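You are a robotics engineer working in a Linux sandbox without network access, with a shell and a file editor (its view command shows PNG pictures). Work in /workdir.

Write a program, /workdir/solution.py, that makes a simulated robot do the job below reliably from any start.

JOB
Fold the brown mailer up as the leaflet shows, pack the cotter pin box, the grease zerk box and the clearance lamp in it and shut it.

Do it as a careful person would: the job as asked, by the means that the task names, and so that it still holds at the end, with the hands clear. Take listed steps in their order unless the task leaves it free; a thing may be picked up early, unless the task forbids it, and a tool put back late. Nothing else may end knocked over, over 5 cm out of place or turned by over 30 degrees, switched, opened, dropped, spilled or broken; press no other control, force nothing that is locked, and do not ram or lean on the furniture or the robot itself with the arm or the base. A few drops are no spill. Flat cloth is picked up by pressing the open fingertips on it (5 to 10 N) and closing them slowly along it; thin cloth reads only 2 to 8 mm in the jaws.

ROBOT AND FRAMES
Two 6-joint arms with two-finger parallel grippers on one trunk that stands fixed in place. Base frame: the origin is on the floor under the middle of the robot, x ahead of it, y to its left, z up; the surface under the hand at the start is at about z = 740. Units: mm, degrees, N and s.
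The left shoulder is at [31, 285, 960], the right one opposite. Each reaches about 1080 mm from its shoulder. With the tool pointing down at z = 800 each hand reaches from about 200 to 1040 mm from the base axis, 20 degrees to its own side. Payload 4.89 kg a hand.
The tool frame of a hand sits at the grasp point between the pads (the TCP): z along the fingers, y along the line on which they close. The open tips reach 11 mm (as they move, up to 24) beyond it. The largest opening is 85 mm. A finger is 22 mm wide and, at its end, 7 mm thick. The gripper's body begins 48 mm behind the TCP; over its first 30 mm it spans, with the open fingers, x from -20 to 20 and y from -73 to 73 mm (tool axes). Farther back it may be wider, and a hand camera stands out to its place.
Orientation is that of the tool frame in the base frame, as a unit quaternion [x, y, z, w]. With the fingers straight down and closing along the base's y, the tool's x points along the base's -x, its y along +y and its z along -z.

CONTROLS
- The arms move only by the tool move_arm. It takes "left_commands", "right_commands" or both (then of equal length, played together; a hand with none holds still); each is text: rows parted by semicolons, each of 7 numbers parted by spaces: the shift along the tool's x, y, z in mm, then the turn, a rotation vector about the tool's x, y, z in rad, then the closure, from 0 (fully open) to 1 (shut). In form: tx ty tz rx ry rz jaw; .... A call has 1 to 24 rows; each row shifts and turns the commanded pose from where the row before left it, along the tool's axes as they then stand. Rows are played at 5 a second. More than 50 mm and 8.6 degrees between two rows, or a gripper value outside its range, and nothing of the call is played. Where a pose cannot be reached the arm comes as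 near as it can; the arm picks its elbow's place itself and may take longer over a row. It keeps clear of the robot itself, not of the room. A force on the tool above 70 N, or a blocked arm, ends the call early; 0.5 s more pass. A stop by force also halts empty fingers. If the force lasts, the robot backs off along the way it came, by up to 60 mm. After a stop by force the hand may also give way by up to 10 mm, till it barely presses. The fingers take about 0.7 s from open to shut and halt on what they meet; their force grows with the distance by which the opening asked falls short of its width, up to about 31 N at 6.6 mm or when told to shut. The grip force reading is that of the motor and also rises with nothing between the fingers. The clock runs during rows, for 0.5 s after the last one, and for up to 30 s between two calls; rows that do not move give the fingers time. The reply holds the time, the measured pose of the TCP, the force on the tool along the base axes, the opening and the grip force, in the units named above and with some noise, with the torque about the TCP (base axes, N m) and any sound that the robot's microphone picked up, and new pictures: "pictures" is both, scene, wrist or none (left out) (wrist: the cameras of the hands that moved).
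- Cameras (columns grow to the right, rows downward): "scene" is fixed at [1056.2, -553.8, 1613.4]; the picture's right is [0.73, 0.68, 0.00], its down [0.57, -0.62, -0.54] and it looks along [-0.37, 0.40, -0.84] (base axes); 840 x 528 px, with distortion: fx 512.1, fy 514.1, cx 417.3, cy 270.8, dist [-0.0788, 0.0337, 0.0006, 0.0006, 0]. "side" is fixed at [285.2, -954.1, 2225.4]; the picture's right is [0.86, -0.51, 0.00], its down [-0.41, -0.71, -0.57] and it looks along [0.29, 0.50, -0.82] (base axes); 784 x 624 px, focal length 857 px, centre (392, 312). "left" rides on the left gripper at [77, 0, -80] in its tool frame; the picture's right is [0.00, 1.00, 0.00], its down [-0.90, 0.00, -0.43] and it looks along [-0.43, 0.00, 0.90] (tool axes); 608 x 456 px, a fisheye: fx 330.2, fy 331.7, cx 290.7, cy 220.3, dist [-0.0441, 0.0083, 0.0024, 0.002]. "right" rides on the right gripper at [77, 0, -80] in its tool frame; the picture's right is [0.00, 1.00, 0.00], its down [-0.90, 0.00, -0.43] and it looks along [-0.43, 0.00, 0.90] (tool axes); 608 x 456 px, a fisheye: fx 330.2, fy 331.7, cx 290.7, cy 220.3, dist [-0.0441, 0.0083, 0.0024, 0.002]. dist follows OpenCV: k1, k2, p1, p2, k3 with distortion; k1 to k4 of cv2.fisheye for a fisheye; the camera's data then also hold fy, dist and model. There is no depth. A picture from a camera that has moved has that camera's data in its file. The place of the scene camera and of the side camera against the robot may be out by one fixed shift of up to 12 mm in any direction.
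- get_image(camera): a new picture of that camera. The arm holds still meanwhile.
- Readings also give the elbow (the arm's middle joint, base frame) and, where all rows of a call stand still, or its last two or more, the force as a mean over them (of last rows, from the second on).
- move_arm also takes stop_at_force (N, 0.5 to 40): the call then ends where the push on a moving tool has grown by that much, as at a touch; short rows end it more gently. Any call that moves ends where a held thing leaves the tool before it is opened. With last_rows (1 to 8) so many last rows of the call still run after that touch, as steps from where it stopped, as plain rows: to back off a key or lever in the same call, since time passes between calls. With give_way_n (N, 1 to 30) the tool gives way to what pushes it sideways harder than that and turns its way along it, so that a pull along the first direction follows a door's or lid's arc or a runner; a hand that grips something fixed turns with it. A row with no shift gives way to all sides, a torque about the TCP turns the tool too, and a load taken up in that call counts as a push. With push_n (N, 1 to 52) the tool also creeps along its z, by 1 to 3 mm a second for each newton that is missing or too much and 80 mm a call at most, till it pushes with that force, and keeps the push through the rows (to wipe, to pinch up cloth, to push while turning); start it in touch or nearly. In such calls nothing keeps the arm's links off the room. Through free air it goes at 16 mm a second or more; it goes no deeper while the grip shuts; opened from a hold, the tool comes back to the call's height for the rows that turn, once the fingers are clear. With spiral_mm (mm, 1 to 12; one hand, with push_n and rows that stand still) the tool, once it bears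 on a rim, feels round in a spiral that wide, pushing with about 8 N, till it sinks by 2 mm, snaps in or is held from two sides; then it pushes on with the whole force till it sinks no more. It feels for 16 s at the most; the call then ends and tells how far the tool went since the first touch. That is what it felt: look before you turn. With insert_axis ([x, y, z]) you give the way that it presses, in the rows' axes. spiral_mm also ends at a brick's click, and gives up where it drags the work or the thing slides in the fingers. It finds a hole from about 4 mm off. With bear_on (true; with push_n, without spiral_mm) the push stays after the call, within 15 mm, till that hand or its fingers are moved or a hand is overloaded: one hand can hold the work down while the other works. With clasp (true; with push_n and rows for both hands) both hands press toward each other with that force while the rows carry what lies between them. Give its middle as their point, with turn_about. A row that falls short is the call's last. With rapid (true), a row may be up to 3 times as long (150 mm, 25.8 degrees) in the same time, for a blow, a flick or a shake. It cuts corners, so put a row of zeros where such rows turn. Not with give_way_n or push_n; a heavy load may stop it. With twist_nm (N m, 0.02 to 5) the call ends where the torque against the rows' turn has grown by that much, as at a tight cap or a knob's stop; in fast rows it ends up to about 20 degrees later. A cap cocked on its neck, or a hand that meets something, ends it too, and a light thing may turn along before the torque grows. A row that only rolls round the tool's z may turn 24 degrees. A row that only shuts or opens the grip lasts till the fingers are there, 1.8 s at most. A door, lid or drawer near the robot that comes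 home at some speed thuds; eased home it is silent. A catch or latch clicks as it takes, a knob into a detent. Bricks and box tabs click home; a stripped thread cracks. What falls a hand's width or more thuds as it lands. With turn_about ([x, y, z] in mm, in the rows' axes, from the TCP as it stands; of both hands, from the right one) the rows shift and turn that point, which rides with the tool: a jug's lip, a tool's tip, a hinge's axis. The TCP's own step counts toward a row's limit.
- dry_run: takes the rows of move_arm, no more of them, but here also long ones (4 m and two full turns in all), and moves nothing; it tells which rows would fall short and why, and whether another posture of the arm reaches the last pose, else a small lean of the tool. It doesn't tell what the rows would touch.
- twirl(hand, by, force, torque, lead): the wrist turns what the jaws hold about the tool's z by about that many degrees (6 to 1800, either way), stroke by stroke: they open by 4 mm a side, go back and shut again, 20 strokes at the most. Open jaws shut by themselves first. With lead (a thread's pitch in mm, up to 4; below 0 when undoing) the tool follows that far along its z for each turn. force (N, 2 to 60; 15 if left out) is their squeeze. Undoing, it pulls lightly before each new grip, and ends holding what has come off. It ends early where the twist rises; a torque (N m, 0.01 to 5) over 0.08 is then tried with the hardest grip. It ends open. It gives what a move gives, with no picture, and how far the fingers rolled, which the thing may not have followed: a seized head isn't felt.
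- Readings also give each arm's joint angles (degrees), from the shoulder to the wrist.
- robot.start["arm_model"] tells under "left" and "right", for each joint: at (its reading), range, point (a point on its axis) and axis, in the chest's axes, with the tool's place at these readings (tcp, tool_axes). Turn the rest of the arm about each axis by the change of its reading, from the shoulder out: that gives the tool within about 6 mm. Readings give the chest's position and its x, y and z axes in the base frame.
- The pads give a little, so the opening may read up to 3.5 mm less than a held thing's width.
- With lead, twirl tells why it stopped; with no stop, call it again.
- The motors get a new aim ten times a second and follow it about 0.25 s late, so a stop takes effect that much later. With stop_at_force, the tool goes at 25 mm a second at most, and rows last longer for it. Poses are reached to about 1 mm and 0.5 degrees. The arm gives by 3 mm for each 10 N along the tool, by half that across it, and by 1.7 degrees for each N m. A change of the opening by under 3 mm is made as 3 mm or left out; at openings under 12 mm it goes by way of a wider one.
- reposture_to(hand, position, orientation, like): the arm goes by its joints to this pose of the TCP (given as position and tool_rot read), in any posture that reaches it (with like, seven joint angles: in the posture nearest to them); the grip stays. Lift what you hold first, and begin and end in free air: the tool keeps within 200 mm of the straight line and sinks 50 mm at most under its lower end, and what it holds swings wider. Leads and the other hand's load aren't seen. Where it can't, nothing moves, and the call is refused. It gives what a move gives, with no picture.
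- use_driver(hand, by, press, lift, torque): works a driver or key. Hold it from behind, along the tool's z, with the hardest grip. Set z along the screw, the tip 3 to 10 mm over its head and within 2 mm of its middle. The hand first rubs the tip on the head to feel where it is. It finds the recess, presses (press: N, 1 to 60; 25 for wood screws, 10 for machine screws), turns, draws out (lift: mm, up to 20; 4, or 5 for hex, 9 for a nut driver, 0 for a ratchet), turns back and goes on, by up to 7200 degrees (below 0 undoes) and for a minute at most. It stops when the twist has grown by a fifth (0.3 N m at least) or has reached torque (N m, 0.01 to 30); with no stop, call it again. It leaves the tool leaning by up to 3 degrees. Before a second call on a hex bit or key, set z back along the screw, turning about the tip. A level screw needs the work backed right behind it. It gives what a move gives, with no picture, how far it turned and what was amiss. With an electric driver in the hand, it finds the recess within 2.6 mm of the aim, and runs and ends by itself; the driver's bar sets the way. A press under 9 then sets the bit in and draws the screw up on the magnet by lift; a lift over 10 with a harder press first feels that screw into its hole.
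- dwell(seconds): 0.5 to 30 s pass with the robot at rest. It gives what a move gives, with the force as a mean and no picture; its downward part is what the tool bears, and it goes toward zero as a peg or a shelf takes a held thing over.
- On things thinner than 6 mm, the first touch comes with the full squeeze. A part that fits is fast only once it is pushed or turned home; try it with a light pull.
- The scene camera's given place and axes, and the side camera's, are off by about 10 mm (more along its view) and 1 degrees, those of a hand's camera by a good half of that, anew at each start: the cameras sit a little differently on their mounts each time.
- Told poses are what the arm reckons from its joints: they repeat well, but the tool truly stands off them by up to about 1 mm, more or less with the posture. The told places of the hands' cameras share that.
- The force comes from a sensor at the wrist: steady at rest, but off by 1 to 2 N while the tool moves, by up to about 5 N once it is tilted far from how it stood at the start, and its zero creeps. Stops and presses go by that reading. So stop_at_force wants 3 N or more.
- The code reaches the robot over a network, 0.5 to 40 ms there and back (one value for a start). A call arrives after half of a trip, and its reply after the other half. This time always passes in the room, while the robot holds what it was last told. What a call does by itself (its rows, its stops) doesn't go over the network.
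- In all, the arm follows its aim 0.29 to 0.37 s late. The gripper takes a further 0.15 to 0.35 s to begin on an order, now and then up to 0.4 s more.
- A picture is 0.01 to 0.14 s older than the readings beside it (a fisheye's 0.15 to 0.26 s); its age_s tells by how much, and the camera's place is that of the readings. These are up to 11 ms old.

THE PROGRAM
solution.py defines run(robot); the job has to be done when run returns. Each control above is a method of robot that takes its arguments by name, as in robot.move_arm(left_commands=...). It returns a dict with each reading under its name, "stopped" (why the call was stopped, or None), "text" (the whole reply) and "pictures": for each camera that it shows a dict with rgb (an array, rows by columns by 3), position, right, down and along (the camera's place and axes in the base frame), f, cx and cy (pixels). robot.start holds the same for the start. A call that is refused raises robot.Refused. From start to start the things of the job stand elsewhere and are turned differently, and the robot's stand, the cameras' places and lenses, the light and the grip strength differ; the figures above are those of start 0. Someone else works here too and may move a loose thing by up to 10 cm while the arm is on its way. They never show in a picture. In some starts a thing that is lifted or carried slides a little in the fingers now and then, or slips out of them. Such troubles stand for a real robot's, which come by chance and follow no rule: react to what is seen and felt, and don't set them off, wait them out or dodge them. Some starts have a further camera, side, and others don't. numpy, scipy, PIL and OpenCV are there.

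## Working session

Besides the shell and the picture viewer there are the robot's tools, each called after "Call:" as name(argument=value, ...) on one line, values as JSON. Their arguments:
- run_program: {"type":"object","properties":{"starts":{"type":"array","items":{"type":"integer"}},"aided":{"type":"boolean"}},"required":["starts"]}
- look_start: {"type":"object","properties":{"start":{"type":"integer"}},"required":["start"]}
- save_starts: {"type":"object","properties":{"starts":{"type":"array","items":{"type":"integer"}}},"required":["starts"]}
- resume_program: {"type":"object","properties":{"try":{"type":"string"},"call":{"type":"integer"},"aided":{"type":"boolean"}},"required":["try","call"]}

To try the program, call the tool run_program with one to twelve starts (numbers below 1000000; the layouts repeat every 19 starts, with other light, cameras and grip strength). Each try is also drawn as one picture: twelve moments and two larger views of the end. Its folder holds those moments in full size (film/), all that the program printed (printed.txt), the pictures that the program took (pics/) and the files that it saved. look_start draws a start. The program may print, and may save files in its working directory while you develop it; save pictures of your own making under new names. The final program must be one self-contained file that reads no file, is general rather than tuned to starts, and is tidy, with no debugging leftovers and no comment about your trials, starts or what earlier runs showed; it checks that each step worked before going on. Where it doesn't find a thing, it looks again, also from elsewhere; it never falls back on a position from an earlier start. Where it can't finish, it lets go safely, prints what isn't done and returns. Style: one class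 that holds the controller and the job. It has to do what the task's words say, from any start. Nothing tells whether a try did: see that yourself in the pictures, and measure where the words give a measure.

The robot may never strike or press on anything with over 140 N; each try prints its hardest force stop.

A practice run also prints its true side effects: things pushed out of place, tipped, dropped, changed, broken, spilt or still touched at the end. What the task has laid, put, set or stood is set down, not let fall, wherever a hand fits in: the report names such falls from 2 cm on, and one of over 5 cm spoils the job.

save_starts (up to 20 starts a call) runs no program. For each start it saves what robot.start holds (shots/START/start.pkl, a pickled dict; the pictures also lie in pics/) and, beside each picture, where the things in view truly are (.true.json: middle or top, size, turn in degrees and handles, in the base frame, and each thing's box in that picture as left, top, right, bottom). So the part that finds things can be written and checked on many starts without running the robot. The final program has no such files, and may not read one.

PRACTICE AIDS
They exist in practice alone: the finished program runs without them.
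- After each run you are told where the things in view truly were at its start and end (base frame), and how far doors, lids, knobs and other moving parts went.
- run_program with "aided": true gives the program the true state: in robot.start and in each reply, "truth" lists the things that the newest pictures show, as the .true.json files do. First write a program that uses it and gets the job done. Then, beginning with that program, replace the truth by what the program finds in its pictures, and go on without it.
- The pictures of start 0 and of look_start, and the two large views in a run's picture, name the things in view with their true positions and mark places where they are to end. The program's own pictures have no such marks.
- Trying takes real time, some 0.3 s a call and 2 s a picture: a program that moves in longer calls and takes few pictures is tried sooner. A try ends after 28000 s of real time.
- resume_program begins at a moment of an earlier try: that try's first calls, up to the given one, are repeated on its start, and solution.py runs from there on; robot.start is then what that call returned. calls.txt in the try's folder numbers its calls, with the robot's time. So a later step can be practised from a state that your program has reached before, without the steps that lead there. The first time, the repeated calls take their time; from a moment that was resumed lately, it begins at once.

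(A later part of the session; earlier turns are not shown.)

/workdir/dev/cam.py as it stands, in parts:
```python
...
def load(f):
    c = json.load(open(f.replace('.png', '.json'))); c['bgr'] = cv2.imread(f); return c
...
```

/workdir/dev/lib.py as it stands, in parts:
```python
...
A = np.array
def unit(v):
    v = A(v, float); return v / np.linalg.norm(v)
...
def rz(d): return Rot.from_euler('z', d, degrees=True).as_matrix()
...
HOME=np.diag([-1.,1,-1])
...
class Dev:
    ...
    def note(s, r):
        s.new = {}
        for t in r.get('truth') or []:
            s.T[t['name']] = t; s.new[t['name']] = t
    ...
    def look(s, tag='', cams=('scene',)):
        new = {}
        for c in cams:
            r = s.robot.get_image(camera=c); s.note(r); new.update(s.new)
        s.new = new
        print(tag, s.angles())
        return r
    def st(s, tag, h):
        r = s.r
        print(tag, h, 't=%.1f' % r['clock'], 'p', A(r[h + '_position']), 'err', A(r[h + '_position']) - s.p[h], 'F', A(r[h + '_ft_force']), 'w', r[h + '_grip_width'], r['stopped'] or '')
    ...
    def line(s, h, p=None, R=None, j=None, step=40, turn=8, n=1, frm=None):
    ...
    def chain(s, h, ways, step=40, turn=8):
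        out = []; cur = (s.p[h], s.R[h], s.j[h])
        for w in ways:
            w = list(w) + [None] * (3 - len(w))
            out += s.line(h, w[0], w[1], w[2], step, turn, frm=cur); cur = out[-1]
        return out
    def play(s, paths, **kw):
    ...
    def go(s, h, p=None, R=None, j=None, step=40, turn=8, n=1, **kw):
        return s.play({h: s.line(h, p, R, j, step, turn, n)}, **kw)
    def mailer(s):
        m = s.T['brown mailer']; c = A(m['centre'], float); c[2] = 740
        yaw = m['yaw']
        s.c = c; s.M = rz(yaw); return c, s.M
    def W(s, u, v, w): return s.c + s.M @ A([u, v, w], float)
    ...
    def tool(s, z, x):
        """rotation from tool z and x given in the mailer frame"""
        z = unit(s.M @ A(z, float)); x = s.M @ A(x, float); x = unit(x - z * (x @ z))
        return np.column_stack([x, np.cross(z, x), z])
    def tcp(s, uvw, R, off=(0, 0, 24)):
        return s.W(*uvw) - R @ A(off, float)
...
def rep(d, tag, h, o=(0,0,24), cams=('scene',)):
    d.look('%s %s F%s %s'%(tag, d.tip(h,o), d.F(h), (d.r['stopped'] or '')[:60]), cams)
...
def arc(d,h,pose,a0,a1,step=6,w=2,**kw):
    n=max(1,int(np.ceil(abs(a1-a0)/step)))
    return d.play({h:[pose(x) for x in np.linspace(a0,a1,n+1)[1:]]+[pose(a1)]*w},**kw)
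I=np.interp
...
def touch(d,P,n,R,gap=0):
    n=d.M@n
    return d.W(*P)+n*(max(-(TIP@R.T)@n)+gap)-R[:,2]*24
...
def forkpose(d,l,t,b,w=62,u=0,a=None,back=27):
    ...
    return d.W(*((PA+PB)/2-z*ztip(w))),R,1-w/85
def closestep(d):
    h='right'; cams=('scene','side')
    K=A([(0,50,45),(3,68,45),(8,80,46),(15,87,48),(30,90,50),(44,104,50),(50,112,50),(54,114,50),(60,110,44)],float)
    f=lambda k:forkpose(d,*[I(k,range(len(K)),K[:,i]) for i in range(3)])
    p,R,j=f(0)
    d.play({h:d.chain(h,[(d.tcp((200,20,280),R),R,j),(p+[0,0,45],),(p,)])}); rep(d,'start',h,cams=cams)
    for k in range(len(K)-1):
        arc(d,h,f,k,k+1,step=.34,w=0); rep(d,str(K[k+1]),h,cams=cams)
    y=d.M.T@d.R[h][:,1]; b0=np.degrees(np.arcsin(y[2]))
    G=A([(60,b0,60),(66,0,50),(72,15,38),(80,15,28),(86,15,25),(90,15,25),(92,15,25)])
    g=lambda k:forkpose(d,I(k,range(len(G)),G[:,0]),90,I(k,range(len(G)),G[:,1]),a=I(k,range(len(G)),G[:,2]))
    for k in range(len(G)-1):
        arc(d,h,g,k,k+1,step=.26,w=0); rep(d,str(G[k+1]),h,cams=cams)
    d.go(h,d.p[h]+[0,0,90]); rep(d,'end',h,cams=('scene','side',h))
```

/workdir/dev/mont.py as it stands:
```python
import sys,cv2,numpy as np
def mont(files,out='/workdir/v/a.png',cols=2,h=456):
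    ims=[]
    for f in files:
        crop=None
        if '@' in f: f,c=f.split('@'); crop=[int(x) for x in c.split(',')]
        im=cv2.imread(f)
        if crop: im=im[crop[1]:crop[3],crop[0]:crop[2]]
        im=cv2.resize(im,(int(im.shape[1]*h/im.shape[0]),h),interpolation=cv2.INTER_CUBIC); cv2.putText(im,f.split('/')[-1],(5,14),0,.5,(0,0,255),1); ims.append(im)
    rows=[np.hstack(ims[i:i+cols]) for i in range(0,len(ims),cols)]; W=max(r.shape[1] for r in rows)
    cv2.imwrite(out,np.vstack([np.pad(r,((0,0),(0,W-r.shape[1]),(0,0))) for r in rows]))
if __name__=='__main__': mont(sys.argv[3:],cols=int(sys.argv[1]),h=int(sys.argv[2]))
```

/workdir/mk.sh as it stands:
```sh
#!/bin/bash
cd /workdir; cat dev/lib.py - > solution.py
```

```bash
cd /workdir; head -16 runs/031_start12/printed.txt | cut -c1-200; sed -n '338,362p' runs/031_start12/calls.txt | tr '\n' ';'; python3 - <<'E'
s=open('dev/lib.py').read()
old=s[s.index("def closestep("):]
new='''def closestep(d):
    h='right'; cams=('scene','side'); U=-12
    RB=d.tool(-unit([-.68,.47,.56]),[0,0,1]); pb=touch(d,A([-35,58.5,45.]),A([0,1,0.]),RB)
    d.play({'left':d.chain('left',[(d.tcp((-240,60,150),RB),RB,1.),(d.tcp((-170,130,90),RB),),(pb+d.M@[0,25,0],),(pb,)])}); rep(d,'stop','left')
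    K=A([(0,50,45),(3,68,45),(8,80,46),(15,87,48),(30,92,50),(42,106,51),(48,114,51),(54,115,51),(60,110,44),(68,103,28),(76,97,10)],float)
    f=lambda k:forkpose(d,*[I(k,range(len(K)),K[:,i]) for i in range(3)],u=U)
    p,R,j=f(0)
    d.play({h:d.chain(h,[(d.tcp((200,20,280),R),R,j),(p+[0,0,45],),(p,)])})
    arc(d,h,f,0,4,step=.34,w=0)
    for k in range(4,len(K)-1):
        arc(d,h,f,k,k+1,step=.34,w=0); rep(d,str(K[k+1]),h,cams=cams)
    y=d.M.T@d.R[h][:,1]; b0=np.degrees(np.arcsin(y[2]))
    G=A([(76,b0,62),(80,15,54),(86,15,50),(90,15,50),(92,15,50)])
    g=lambda k:forkpose(d,I(k,range(len(G)),G[:,0]),90,I(k,range(len(G)),G[:,1]),a=I(k,range(len(G)),G[:,2]),u=U)
    for k in range(len(G)-1):
        arc(d,h,g,k,k+1,step=.26,w=0); rep(d,str(G[k+1]),h,cams=cams)
    d.go(h,d.p[h]+[0,0,90]); rep(d,'end',h,cams=('scene','side',h))
    d.robot.dwell(seconds=10); d.look('',cams)
'''
open('dev/lib.py','w').write(s.replace(old,new))
E
./mk.sh <<'E'
def run(robot):
    d = Dev(robot); d.look('',('scene','side')); d.mailer()
    closestep(d)
E
```

```text
 F=90 B=89 lfe=90 lbe=90 lo=90 lt=94 li=85 ro=90 rt=93 ri=86 lw=97 | [573.0, -40.0, 742.0] yaw -89.0 tilt 0
start right t=393.6 p [629.7 -94.6 965.4] err [-0.8  0.2 -0.3] F [ 1.9 -1.2 -0.4] w 38.0 
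pinch 2.9 [ 41.8  55.7 205.6] F[0.5 2.1 0. ]  F=90 B=90 lfe=90 lbe=90 lo=90 lt=94 li=85 ri=86 LID=1 rw=1 tuck=-0 | [573.0, -40.0, 742.0] yaw -89.0 tilt 0
flap 45 w 3.2 [ 42.1  60.7 201.3] F[-1.4 -0.2  0.5]  F=90 B=87 lfe=90 lbe=90 lo=90 lt=94 li=85 ri=86 LID=-3 rw=1 tuck=41 | [574.0, -40.0, 741.0] yaw -89.0 tilt 0
flap 90 w 2.9 [ 41.9  61.8 187.6] F[-1.6  0.2  0.8]  F=90 B=86 lfe=90 lbe=90 lo=90 lt=94 li=85 ri=86 LID=-7 rw=1 tuck=86 | [573.0, -40.0, 742.0] yaw -89.0 tilt 0
flap 105 w 2.9 [ 41.8  60.6 181.8] F[-2.9  0.1  0.3]  F=90 B=86 lfe=90 lbe=90 lo=90 lt=94 li=85 rt=93 LID=-7 rw=1 tuck=101 | [573.0, -40.0, 742.0] yaw -89.0 tilt 0
rest [ 98.4   6.4 256.9] F[-0.5  2.  -2.3]  F=90 B=89 lfe=90 lbe=90 lo=90 lt=94 li=85 ro=90 rt=93 ri=86 lw=97 | [573.0, -40.0, 742.0] yaw -89.0 tilt 0
start right t=420.2 p [ 674.2 -181.3  886.3] err [-0.6 -0.5 -0.3] F [ 2.6 -1.9 -0.2] w 0.0 
wing 40 [127.7  23.7 132.8] F[ 2.2  4.7 -0.6]  F=91 B=91 lfe=90 lbe=90 lo=90 lt=94 li=85 ro=90 rt=93 lw=97 rw=35 | [572.0, -41.0, 742.0] yaw -89.0 tilt 1
wing 90 [ 92.1   9.  136.3] F[ 2.6  3.5 -1.5]  F=91 B=91 lfe=90 lbe=90 lo=90 lt=94 li=85 ro=90 rt=93 ri=86 rw=90 | [573.0, -40.0, 742.0] yaw -89.0 tilt 1
wing 130 [ 60.6  24.7 140.7] F[ 1.4  2.2 -1.9]  F=90 lfe=90 lo=90 lt=94 li=85 ro=90 rt=93 ri=86 LID=-2 rw=133 tuck=51 | [573.0, -40.0, 742.0] yaw -88.0 tilt 0
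wing 150 [ 48.4  39.6 140.3] F[ 1.1  1.2 -1.5]  F=90 lfe=90 lo=90 lt=94 li=85 ro=90 rt=93 ri=86 LID=-4 rw=153 tuck=51 | [573.0, -40.0, 742.0] yaw -89.0 tilt 0
wing 164 [ 43.2  50.  138.6] F[ 0.5  1.2 -1.7]  F=90 B=88 lfe=90 lo=90 lt=94 li=85 rt=93 ri=86 LID=-5 rw=165 tuck=51 | [573.0, -40.0, 742.0] yaw -89.0 tilt 0
rest [108.4  10.6 132.6] F[ 0.4  2.6 -1.1]  F=90 B=89 lfe=90 lbe=90 lo=90 lt=94 li=85 ro=90 rt=93 ri=86 lw=97 rw=96 | [573.0, -40.0, 742.0] yaw -89.0 tilt 0
 lfe=90 lbe=90 lo=90 lt=94 li=85 ro=90 rt=93 ri=86 LID=-1 lw=97 rw=96 tuck=51 | [573.0, -40.0, 741.0] yaw -89.0 tilt 0
start [ -0.4  47.4 194.5] F[1.2 0.3 1.1]  B=90 lo=90 lt=94 li=85 ro=90 rt=93 ri=86 LID=0 lw=97 rw=96 tuck=53 | [573.0, -40.0, 741.0] yaw -89.0 tilt 0
338 429.4 s get_image;339 430.9 s move_arm;340 430.9 s get_image;341 430.9 s get_image;342 434.5 s dwell;343 437.6 s move_arm;344 437.6 s get_image;345 437.6 s get_image;346 437.7 s get_image;347 439.2 s move_arm;348 440.9 s move_arm;349 443.4 s move_arm;350 443.4 s get_image;351 443.4 s get_image;352 443.5 s get_image;353 443.5 s get_image;354 449.0 s move_arm;355 451.3 s move_arm;356 451.3 s get_image;357 451.4 s get_image;358 452.6 s move_arm;359 452.7 s get_image;360 452.7 s get_image;361 454.0 s move_arm;362 454.1 s get_image;
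```

Call:
resume_program(try="031_start12", call=353, aided=true)

```text
start 12: the program ran to its end; ended at 489 s after 45 calls; force stops 0; side effects: none; picture: runs/032_start12/film.png
truly, at the start (base frame, mm): brown mailer middle [646.0, -113.0, 741.0], turned -104.0 degrees; cotter pin box middle [819.0, 194.0, 748.0], turned 29.0 degrees; brown mailer inside top [650.0, -114.0, 743.0], turned -104.0 degrees; grease zerk box middle [777.0, 350.0, 748.0], turned -176.0 degrees; clearance lamp middle [792.0, -350.0, 748.0], turned -95.0 degrees; brown mailer right inner wall middle [596.0, -321.0, 741.0], turned to 0.0 degrees (shut 90.0, open 0.0); brown mailer right wall top middle [605.0, -283.0, 741.0], turned to 0.0 degrees (shut 90.0, open 0.0); brown mailer right front ear middle [529.0, -208.0, 741.0], turned to -0.0 degrees (shut 90.0, open 0.0); brown mailer right outer wall middle [614.0, -244.0, 741.0], turned to -0.0 degrees (shut 90.0, open 0.0); brown mailer right back ear middle [707.0, -251.0, 741.0], turned to 0.0 degrees (shut 90.0, open 0.0); brown mailer front wall middle [556.0, -91.0, 741.0], turned to -0.0 degrees (shut 90.0, open 0.0); brown mailer back wall middle [737.0, -135.0, 741.0], turned to -0.0 degrees (shut 90.0, open 0.0); brown mailer right lid wing middle [798.0, -267.0, 741.0], turned to 0.0 degrees (shut 90.0, open 0.0); brown mailer left inner wall middle [697.0, 95.0, 741.0], turned to 0.0 degrees (shut 90.0, open 0.0); brown mailer lid middle [825.0, -157.0, 741.0], turned to -0.0 degrees (shut 90.0, open 0.0); brown mailer left front ear middle [585.0, 25.0, 741.0], turned to -0.0 degrees (shut 90.0, open 0.0)
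truly, at the end (base frame, mm): brown mailer middle [567.0, -40.0, 741.0], turned -89.0 degrees; cotter pin box middle [819.0, 194.0, 748.0], turned 29.0 degrees; brown mailer inside top [571.0, -40.0, 743.0], turned -89.0 degrees; grease zerk box middle [777.0, 350.0, 748.0], turned -176.0 degrees; clearance lamp middle [792.0, -350.0, 748.0], turned -95.0 degrees; brown mailer back wall middle [623.0, -38.0, 778.0], turned to 91.0 degrees (shut 90.0, open 0.0); brown mailer left lid wing middle [567.0, 44.0, 785.0], turned to 97.0 degrees (shut 90.0, open 0.0); brown mailer left inner wall middle [565.0, 52.0, 778.0], turned to 85.3 degrees (shut 90.0, open 0.0); brown mailer left wall top middle [565.0, 56.0, 814.0], turned to 94.2 degrees (shut 90.0, open 0.0); brown mailer lid middle [567.0, -40.0, 812.0], turned to 91.4 degrees (shut 90.0, open 0.0); brown mailer left outer wall middle [565.0, 59.0, 778.0], turned to 89.7 degrees (shut 90.0, open 0.0); brown mailer left front ear middle [533.0, 55.0, 777.0], turned to 89.5 degrees (shut 90.0, open 0.0); brown mailer tuck flap middle [513.0, -41.0, 777.0], turned to 88.3 degrees (shut 90.0, open 0.0); brown mailer front wall middle [510.0, -41.0, 778.0], turned to 89.3 degrees (shut 90.0, open 0.0); brown mailer right wall top middle [569.0, -135.0, 814.0], turned to 93.1 degrees (shut 90.0, open 0.0); brown mailer right lid wing middle [571.0, -124.0, 785.0], turned to 95.9 degrees (shut 90.0, open 0.0)
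truly, parts that move: brown mailer right inner wall turns from 90 (shut) to 0 (open) degrees: 0 at the start, 0 to 86.3 on the way, 86.3 at the end; brown mailer right wall top turns from 90 (shut) to 0 (open) degrees: 0 at the start, 0 to 93.2 on the way, 93.1 at the end; brown mailer right front ear turns from 90 (shut) to 0 (open) degrees: -0 at the start, -0 to 89.5 on the way, 89.5 at the end; brown mailer right outer wall turns from 90 (shut) to 0 (open) degrees: -0 at the start, -0 to 89.7 on the way, 89.6 at the end; brown mailer right back ear turns from 90 (shut) to 0 (open) degrees: 0 at the start, 0 to 0 on the way, 0 at the end; brown mailer front wall turns from 90 (shut) to 0 (open) degrees: -0 at the start, -0 to 91 on the way, 89.3 at the end; brown mailer back wall turns from 90 (shut) to 0 (open) degrees: -0 at the start, -0 to 91.1 on the way, 91 at the end; brown mailer right lid wing turns from 90 (shut) to 0 (open) degrees: 0 at the start, 0 to 165.2 on the way, 95.9 at the end
 lfe=90 rfe=90 lo=90 lt=94 li=85 ro=90 rt=93 ri=86 lw=97 rw=96 tuck=51 | [573.0, -40.0, 741.0] yaw -89.0 tilt 0
stop [-34.2  68.1  45. ] F[-0.1  1.6 -3.2]  F=90 B=89 lfe=90 lo=90 lt=94 li=85 ri=86 LID=-1 lw=97 rw=96 tuck=51 | [573.0, -40.0, 741.0] yaw -89.0 tilt 0
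[ 42. 106.  51.] [-11.8 -12.8 111.7] F[1.  0.1 4.1]  F=90 B=91 lfe=90 lo=90 lt=94 li=85 rt=93 LID=41 lw=97 rw=96 tuck=104 | [575.0, -40.0, 741.0] yaw -89.0 tilt 0
[ 48. 114.  51.] [-11.9  -9.8  99.7] F[ 1.8 -1.7  5.1]  F=90 B=91 lfe=90 lo=90 lt=94 li=85 rt=93 LID=47 lw=97 rw=96 tuck=110 | [577.0, -40.0, 741.0] yaw -89.0 tilt 0
[ 54. 115.  51.] [-11.9 -11.2  92.2] F[-0.2 -1.3  3.2]  F=90 B=91 lfe=90 lo=90 lt=94 li=85 rt=93 LID=53 lw=97 rw=96 tuck=111 | [577.0, -40.0, 741.0] yaw -89.0 tilt 0
[ 60. 110.  44.] [-11.8 -13.6  88.9] F[-0.3  2.3  3.5]  F=90 B=91 lfe=90 lo=90 lt=94 li=85 rt=93 LID=56 lw=97 rw=96 tuck=109 | [577.0, -40.0, 741.0] yaw -89.0 tilt 0
   >> ['stopped in row 3 (right hand): the held thing left the tool; the commanded pose is now the measured one']
[ 68. 103.  28.] [-12.2 -17.8  87.9] F[ 1.   0.2 -0.4] stopped in row 3 (right hand): the held thing left the tool; F=89 B=91 lfe=90 lo=90 lt=94 li=85 rt=93 LID=63 lw=97 rw=96 tuck=106 | [576.0, -40.0, 741.0] yaw -89.0 tilt 0
[76. 97. 10.] [-12.1 -20.6  85.4] F[1.2 0.3 3.8]  F=89 B=91 lfe=90 lo=90 lt=94 li=85 rt=93 LID=72 lw=97 rw=96 tuck=103 | [576.0, -40.0, 741.0] yaw -89.0 tilt 0
[80. 15. 54.] [-11.4 -29.4  89. ] F[0.8 1.1 0.6]  F=89 B=91 lfe=90 lo=90 lt=94 li=85 rt=93 LID=78 lw=97 rw=96 tuck=100 | [570.0, -40.0, 741.0] yaw -89.0 tilt 0
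[86. 15. 50.] [-11.8 -33.3  83.5] F[1.1 2.  3.1]  F=89 B=91 lfe=90 lo=90 lt=94 li=85 rt=93 LID=84 lw=97 rw=96 tuck=96 | [568.0, -40.0, 741.0] yaw -89.0 tilt 0
[90. 15. 50.] [-11.6 -33.8  79.7] F[1.3 0.8 4.1]  F=89 B=91 lfe=90 lo=90 lt=94 li=85 rt=93 LID=88 lw=97 rw=96 tuck=91 | [567.0, -40.0, 741.0] yaw -89.0 tilt 0
[92. 15. 50.] [-11.8 -33.9  77.3] F[1.6 0.7 4.1]  F=89 B=91 lfe=90 lo=90 lt=94 li=85 rt=93 LID=91 lw=97 rw=96 tuck=88 | [567.0, -40.0, 741.0] yaw -89.0 tilt 0
end [-11.4 -34.4 166.2] F[ 1.7  0.8 -0.8]  F=89 B=91 lfe=90 lo=90 lt=94 li=85 rt=93 LID=91 lw=97 rw=96 tuck=88 | [567.0, -40.0, 741.0] yaw -89.0 tilt 0
 F=89 B=91 lfe=90 lo=90 lt=94 li=85 rt=93 LID=91 lw=97 rw=96 tuck=88 | [567.0, -40.0, 741.0] yaw -89.0 tilt 0
```

View /workdir/runs/032_start12/film.png

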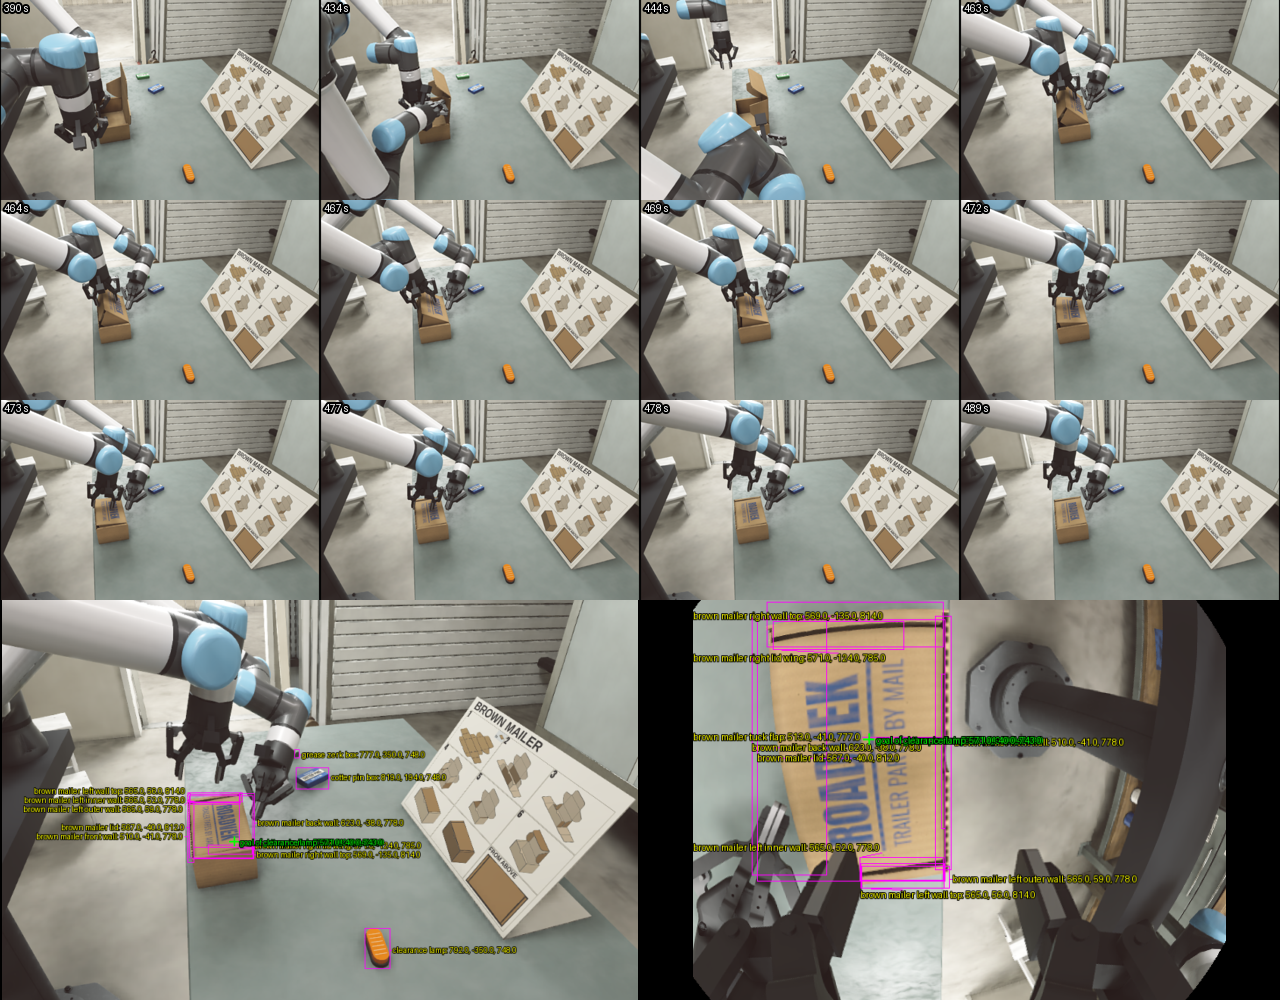

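```bash
cd /workdir; f=""; for s in $(seq 0 18); do f="$f $(ls shots/$s/pics/*_left.png)"; done; f="$f shots/3/pics/000_right.png"; python3 dev/mont.py 5 228 $f; python3 - <<'E'
import json,glob,numpy as np
for s in range(19):
    D={}
    for f in sorted(glob.glob(f'/workdir/shots/{s}/pics/*.true.json')):
        T=json.load(open(f)); T=T if isinstance(T,list) else T.get('things',T)
        for t in T: D[t['name']]=t
    print(s,*['%s(%d,%d,%d)'%(k.split()[0][:3],*D[k]['centre'][:2],D[k]['yaw']) for k in ('brown mailer','cotter pin box','grease zerk box','clearance lamp') if k in D])
E
```

```text
0 bro(724,-106,-109) cot(826,193,156) gre(671,125,-108) cle(847,-507,140)
1 bro(714,-47,-32) cot(735,398,-164) gre(878,323,158) cle(712,-295,44)
2 bro(676,27,-56) cot(853,310,-54) gre(792,478,-173) cle(677,-259,-44)
3 bro(793,-116,158) cot(625,197,165) gre(852,198,-45) cle(655,-458,-112)
4 bro(639,-29,-81) cot(892,146,-66) gre(618,348,-170) cle(780,-389,103)
5 bro(809,108,149) cot(682,420,-31) gre(953,337,-37) cle(779,-241,-29)
6 bro(601,14,-109) cot(846,347,67) gre(563,270,14) cle(763,-427,5)
7 bro(622,180,-63) cot(661,526,-11) gre(834,540,-95) cle(643,-226,-89)
8 bro(711,-94,-41) cot(668,356,68) gre(792,332,30) cle(744,-331,33)
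9 bro(683,23,-93) cot(894,235,-47) gre(662,358,2) cle(660,-393,71)
10 bro(676,-34,-58) cot(632,419,43) gre(666,318,-17) cle(771,-334,-173)
11 bro(742,-81,-152) cot(663,263,-18) gre(752,173,-8) cle(635,-448,-149)
12 bro(646,-113,-104) cot(819,194,29) gre(777,350,-176) cle(792,-350,-95)
13 bro(697,57,-131) cot(673,342,-175) gre(921,350,-132) cle(639,-263,98)
14 bro(703,-171,-50) cot(599,398,168) gre(648,206,-92) cle(669,-431,23)
15 bro(672,52,-64) cot(794,530,-58) gre(713,303,77) cle(668,-198,-12)
16 bro(655,54,-89) cot(787,277,83) gre(645,369,-153) cle(621,-373,118)
17 bro(701,-71,-111) cot(867,188,50) gre(645,184,-155) cle(769,-443,24)
18 bro(726,-74,-118) cot(757,344,-49) gre(652,309,-47) cle(762,-362,-118)
```

View /workdir/v/a.png

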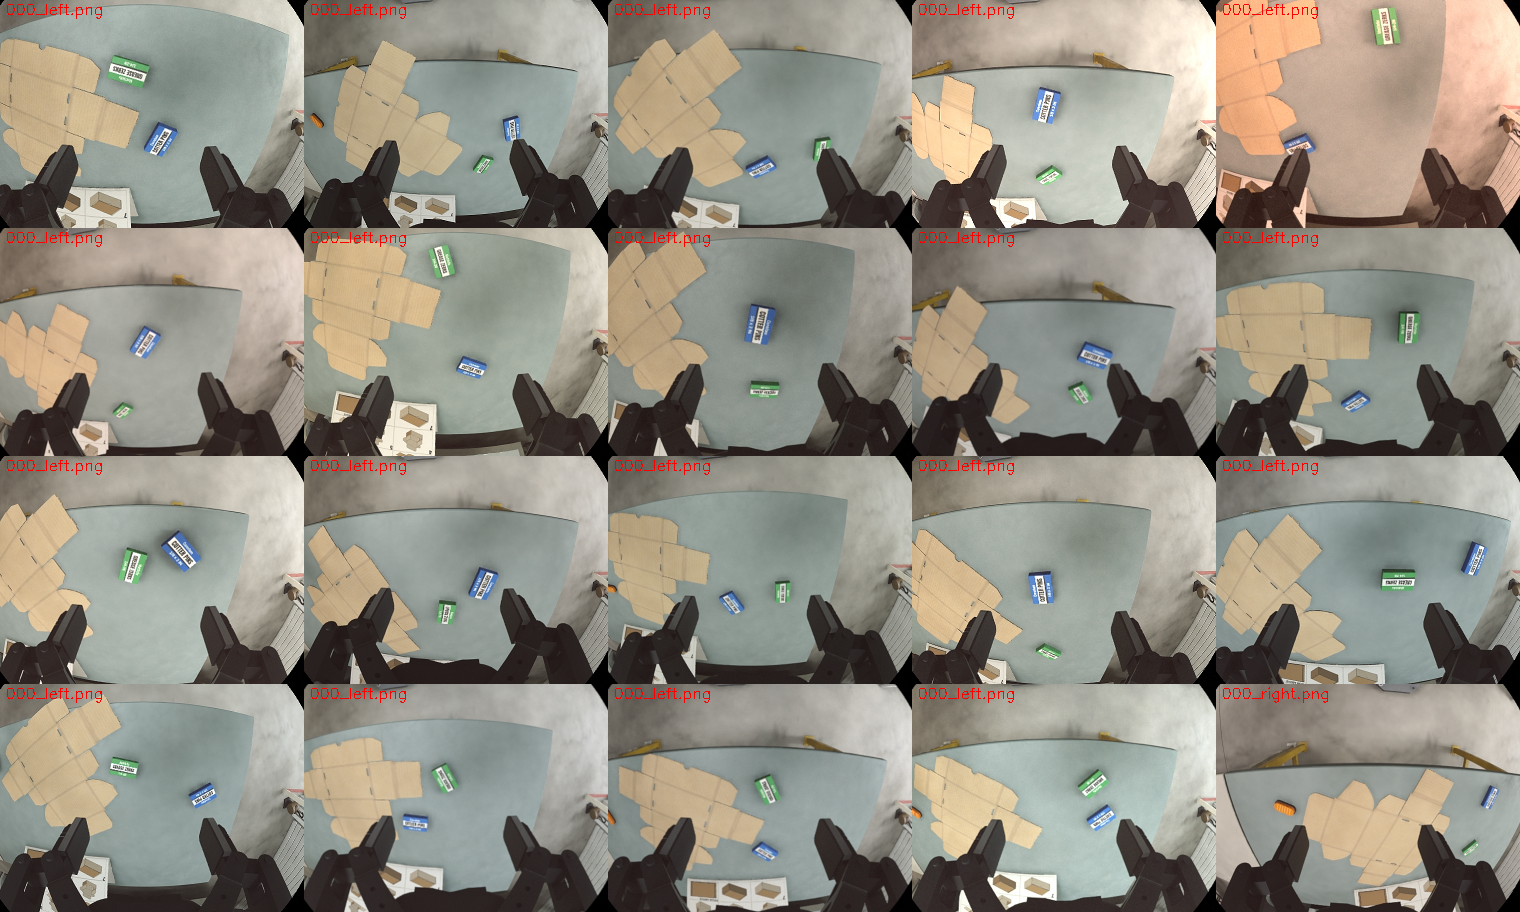

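```bash
cd /workdir; ./mk.sh <<'E'
def eul(p,s,t): return Rot.from_euler('YXZ',[p,s,t],degrees=True).as_matrix()@HOME
def run(robot):
    d = Dev(robot); S={'left':1,'right':-1}
    def both(f,**kw):
        d.play({h:d.chain(h,f(h,s)) for h,s in S.items()})
        for h in S: d.note(robot.get_image(camera=h))
    both(lambda h,s:[([*d.p[h][:2],max(d.p[h][2],1080)],None,1.),([690,240*s,1190],eul(5,0,0))])
    both(lambda h,s:[([760,330*s,1150],eul(-8,0,80*s))])
    d.note(robot.get_image(camera='scene')); d.mailer(); T=d.W(0,60,0); T[0]=np.clip(T[0],620,820); T[1]=np.clip(T[1],-150,150)
    for h,s in S.items():
        o='left' if h=='right' else 'right'
        d.go(o,[600,-430*s,1100],HOME)
        for e,D in (((-12,0,-75*s),430),((0,-18*s,0),340),((-8,8*s,75*s),400)):
            R=eul(*e); d.go(h,T-R@(A([77,0,-80])+D*A([-.2,0,.98])),R); d.st('view',h); d.note(robot.get_image(camera=h))
    d.go('right',[650,-250,1000],HOME); d.go('left',[650,250,1000],HOME)
    def state():
        d.look('',('left','right','scene')); d.mailer(); return d.c.copy(),d.T['brown mailer']['yaw']
    yaw=d.T['brown mailer']['yaw']; a=(yaw+90+180)%360-180
    spots={'left':(-205,0),'right':(205,0)} if abs(a)<45 else {'left':(0,-95),'right':(0,270)} if a<0 else {'left':(0,270),'right':(0,-95)}
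    for depth,t,rot,n in ((3,(0,30,0),0,6),(1.2,(0,-30,0),0,15),(3,(0,0,0),-15*np.sign(a),8),(1.2,(0,0,0),-15*np.sign(a),8)):
        c0,y0=state(); t=A(t,float); P={h:d.W(*spots[h],0) for h in S}; m=(P['left']+P['right'])/2
        d.play({h:d.chain(h,[(P[h]+[0,0,70],HOME,1.),(P[h]+[0,0,24+9],)]) for h in S})
        d.play({h:d.line(h,P[h]+[0,0,27-depth],n=3)+[(P[h]+[0,0,27-depth],HOME,1.)]*2 for h in S}); F0=[d.r[h+'_ft_force'] for h in S]
        d.play({h:[(m+t*k+rz(rot*k)@(P[h]+[0,0,27-depth]-m),rz(rot*k)@HOME,1.) for k in np.linspace(0,1,n+1)[1:]] for h in S}); F1=[d.r[h+'_ft_force'] for h in S]
        d.play({h:d.chain(h,[(d.p[h]+[0,0,15],),(d.p[h]+[0,0,200],HOME)]) for h in S})
        c1,y1=state(); print('DRAG',depth,t,rot,'->',c1-(m+rz(y1-y0)@(c0-m)),(y1-y0+180)%360-180,F0,F1)
E
```

```text
(no output)
```

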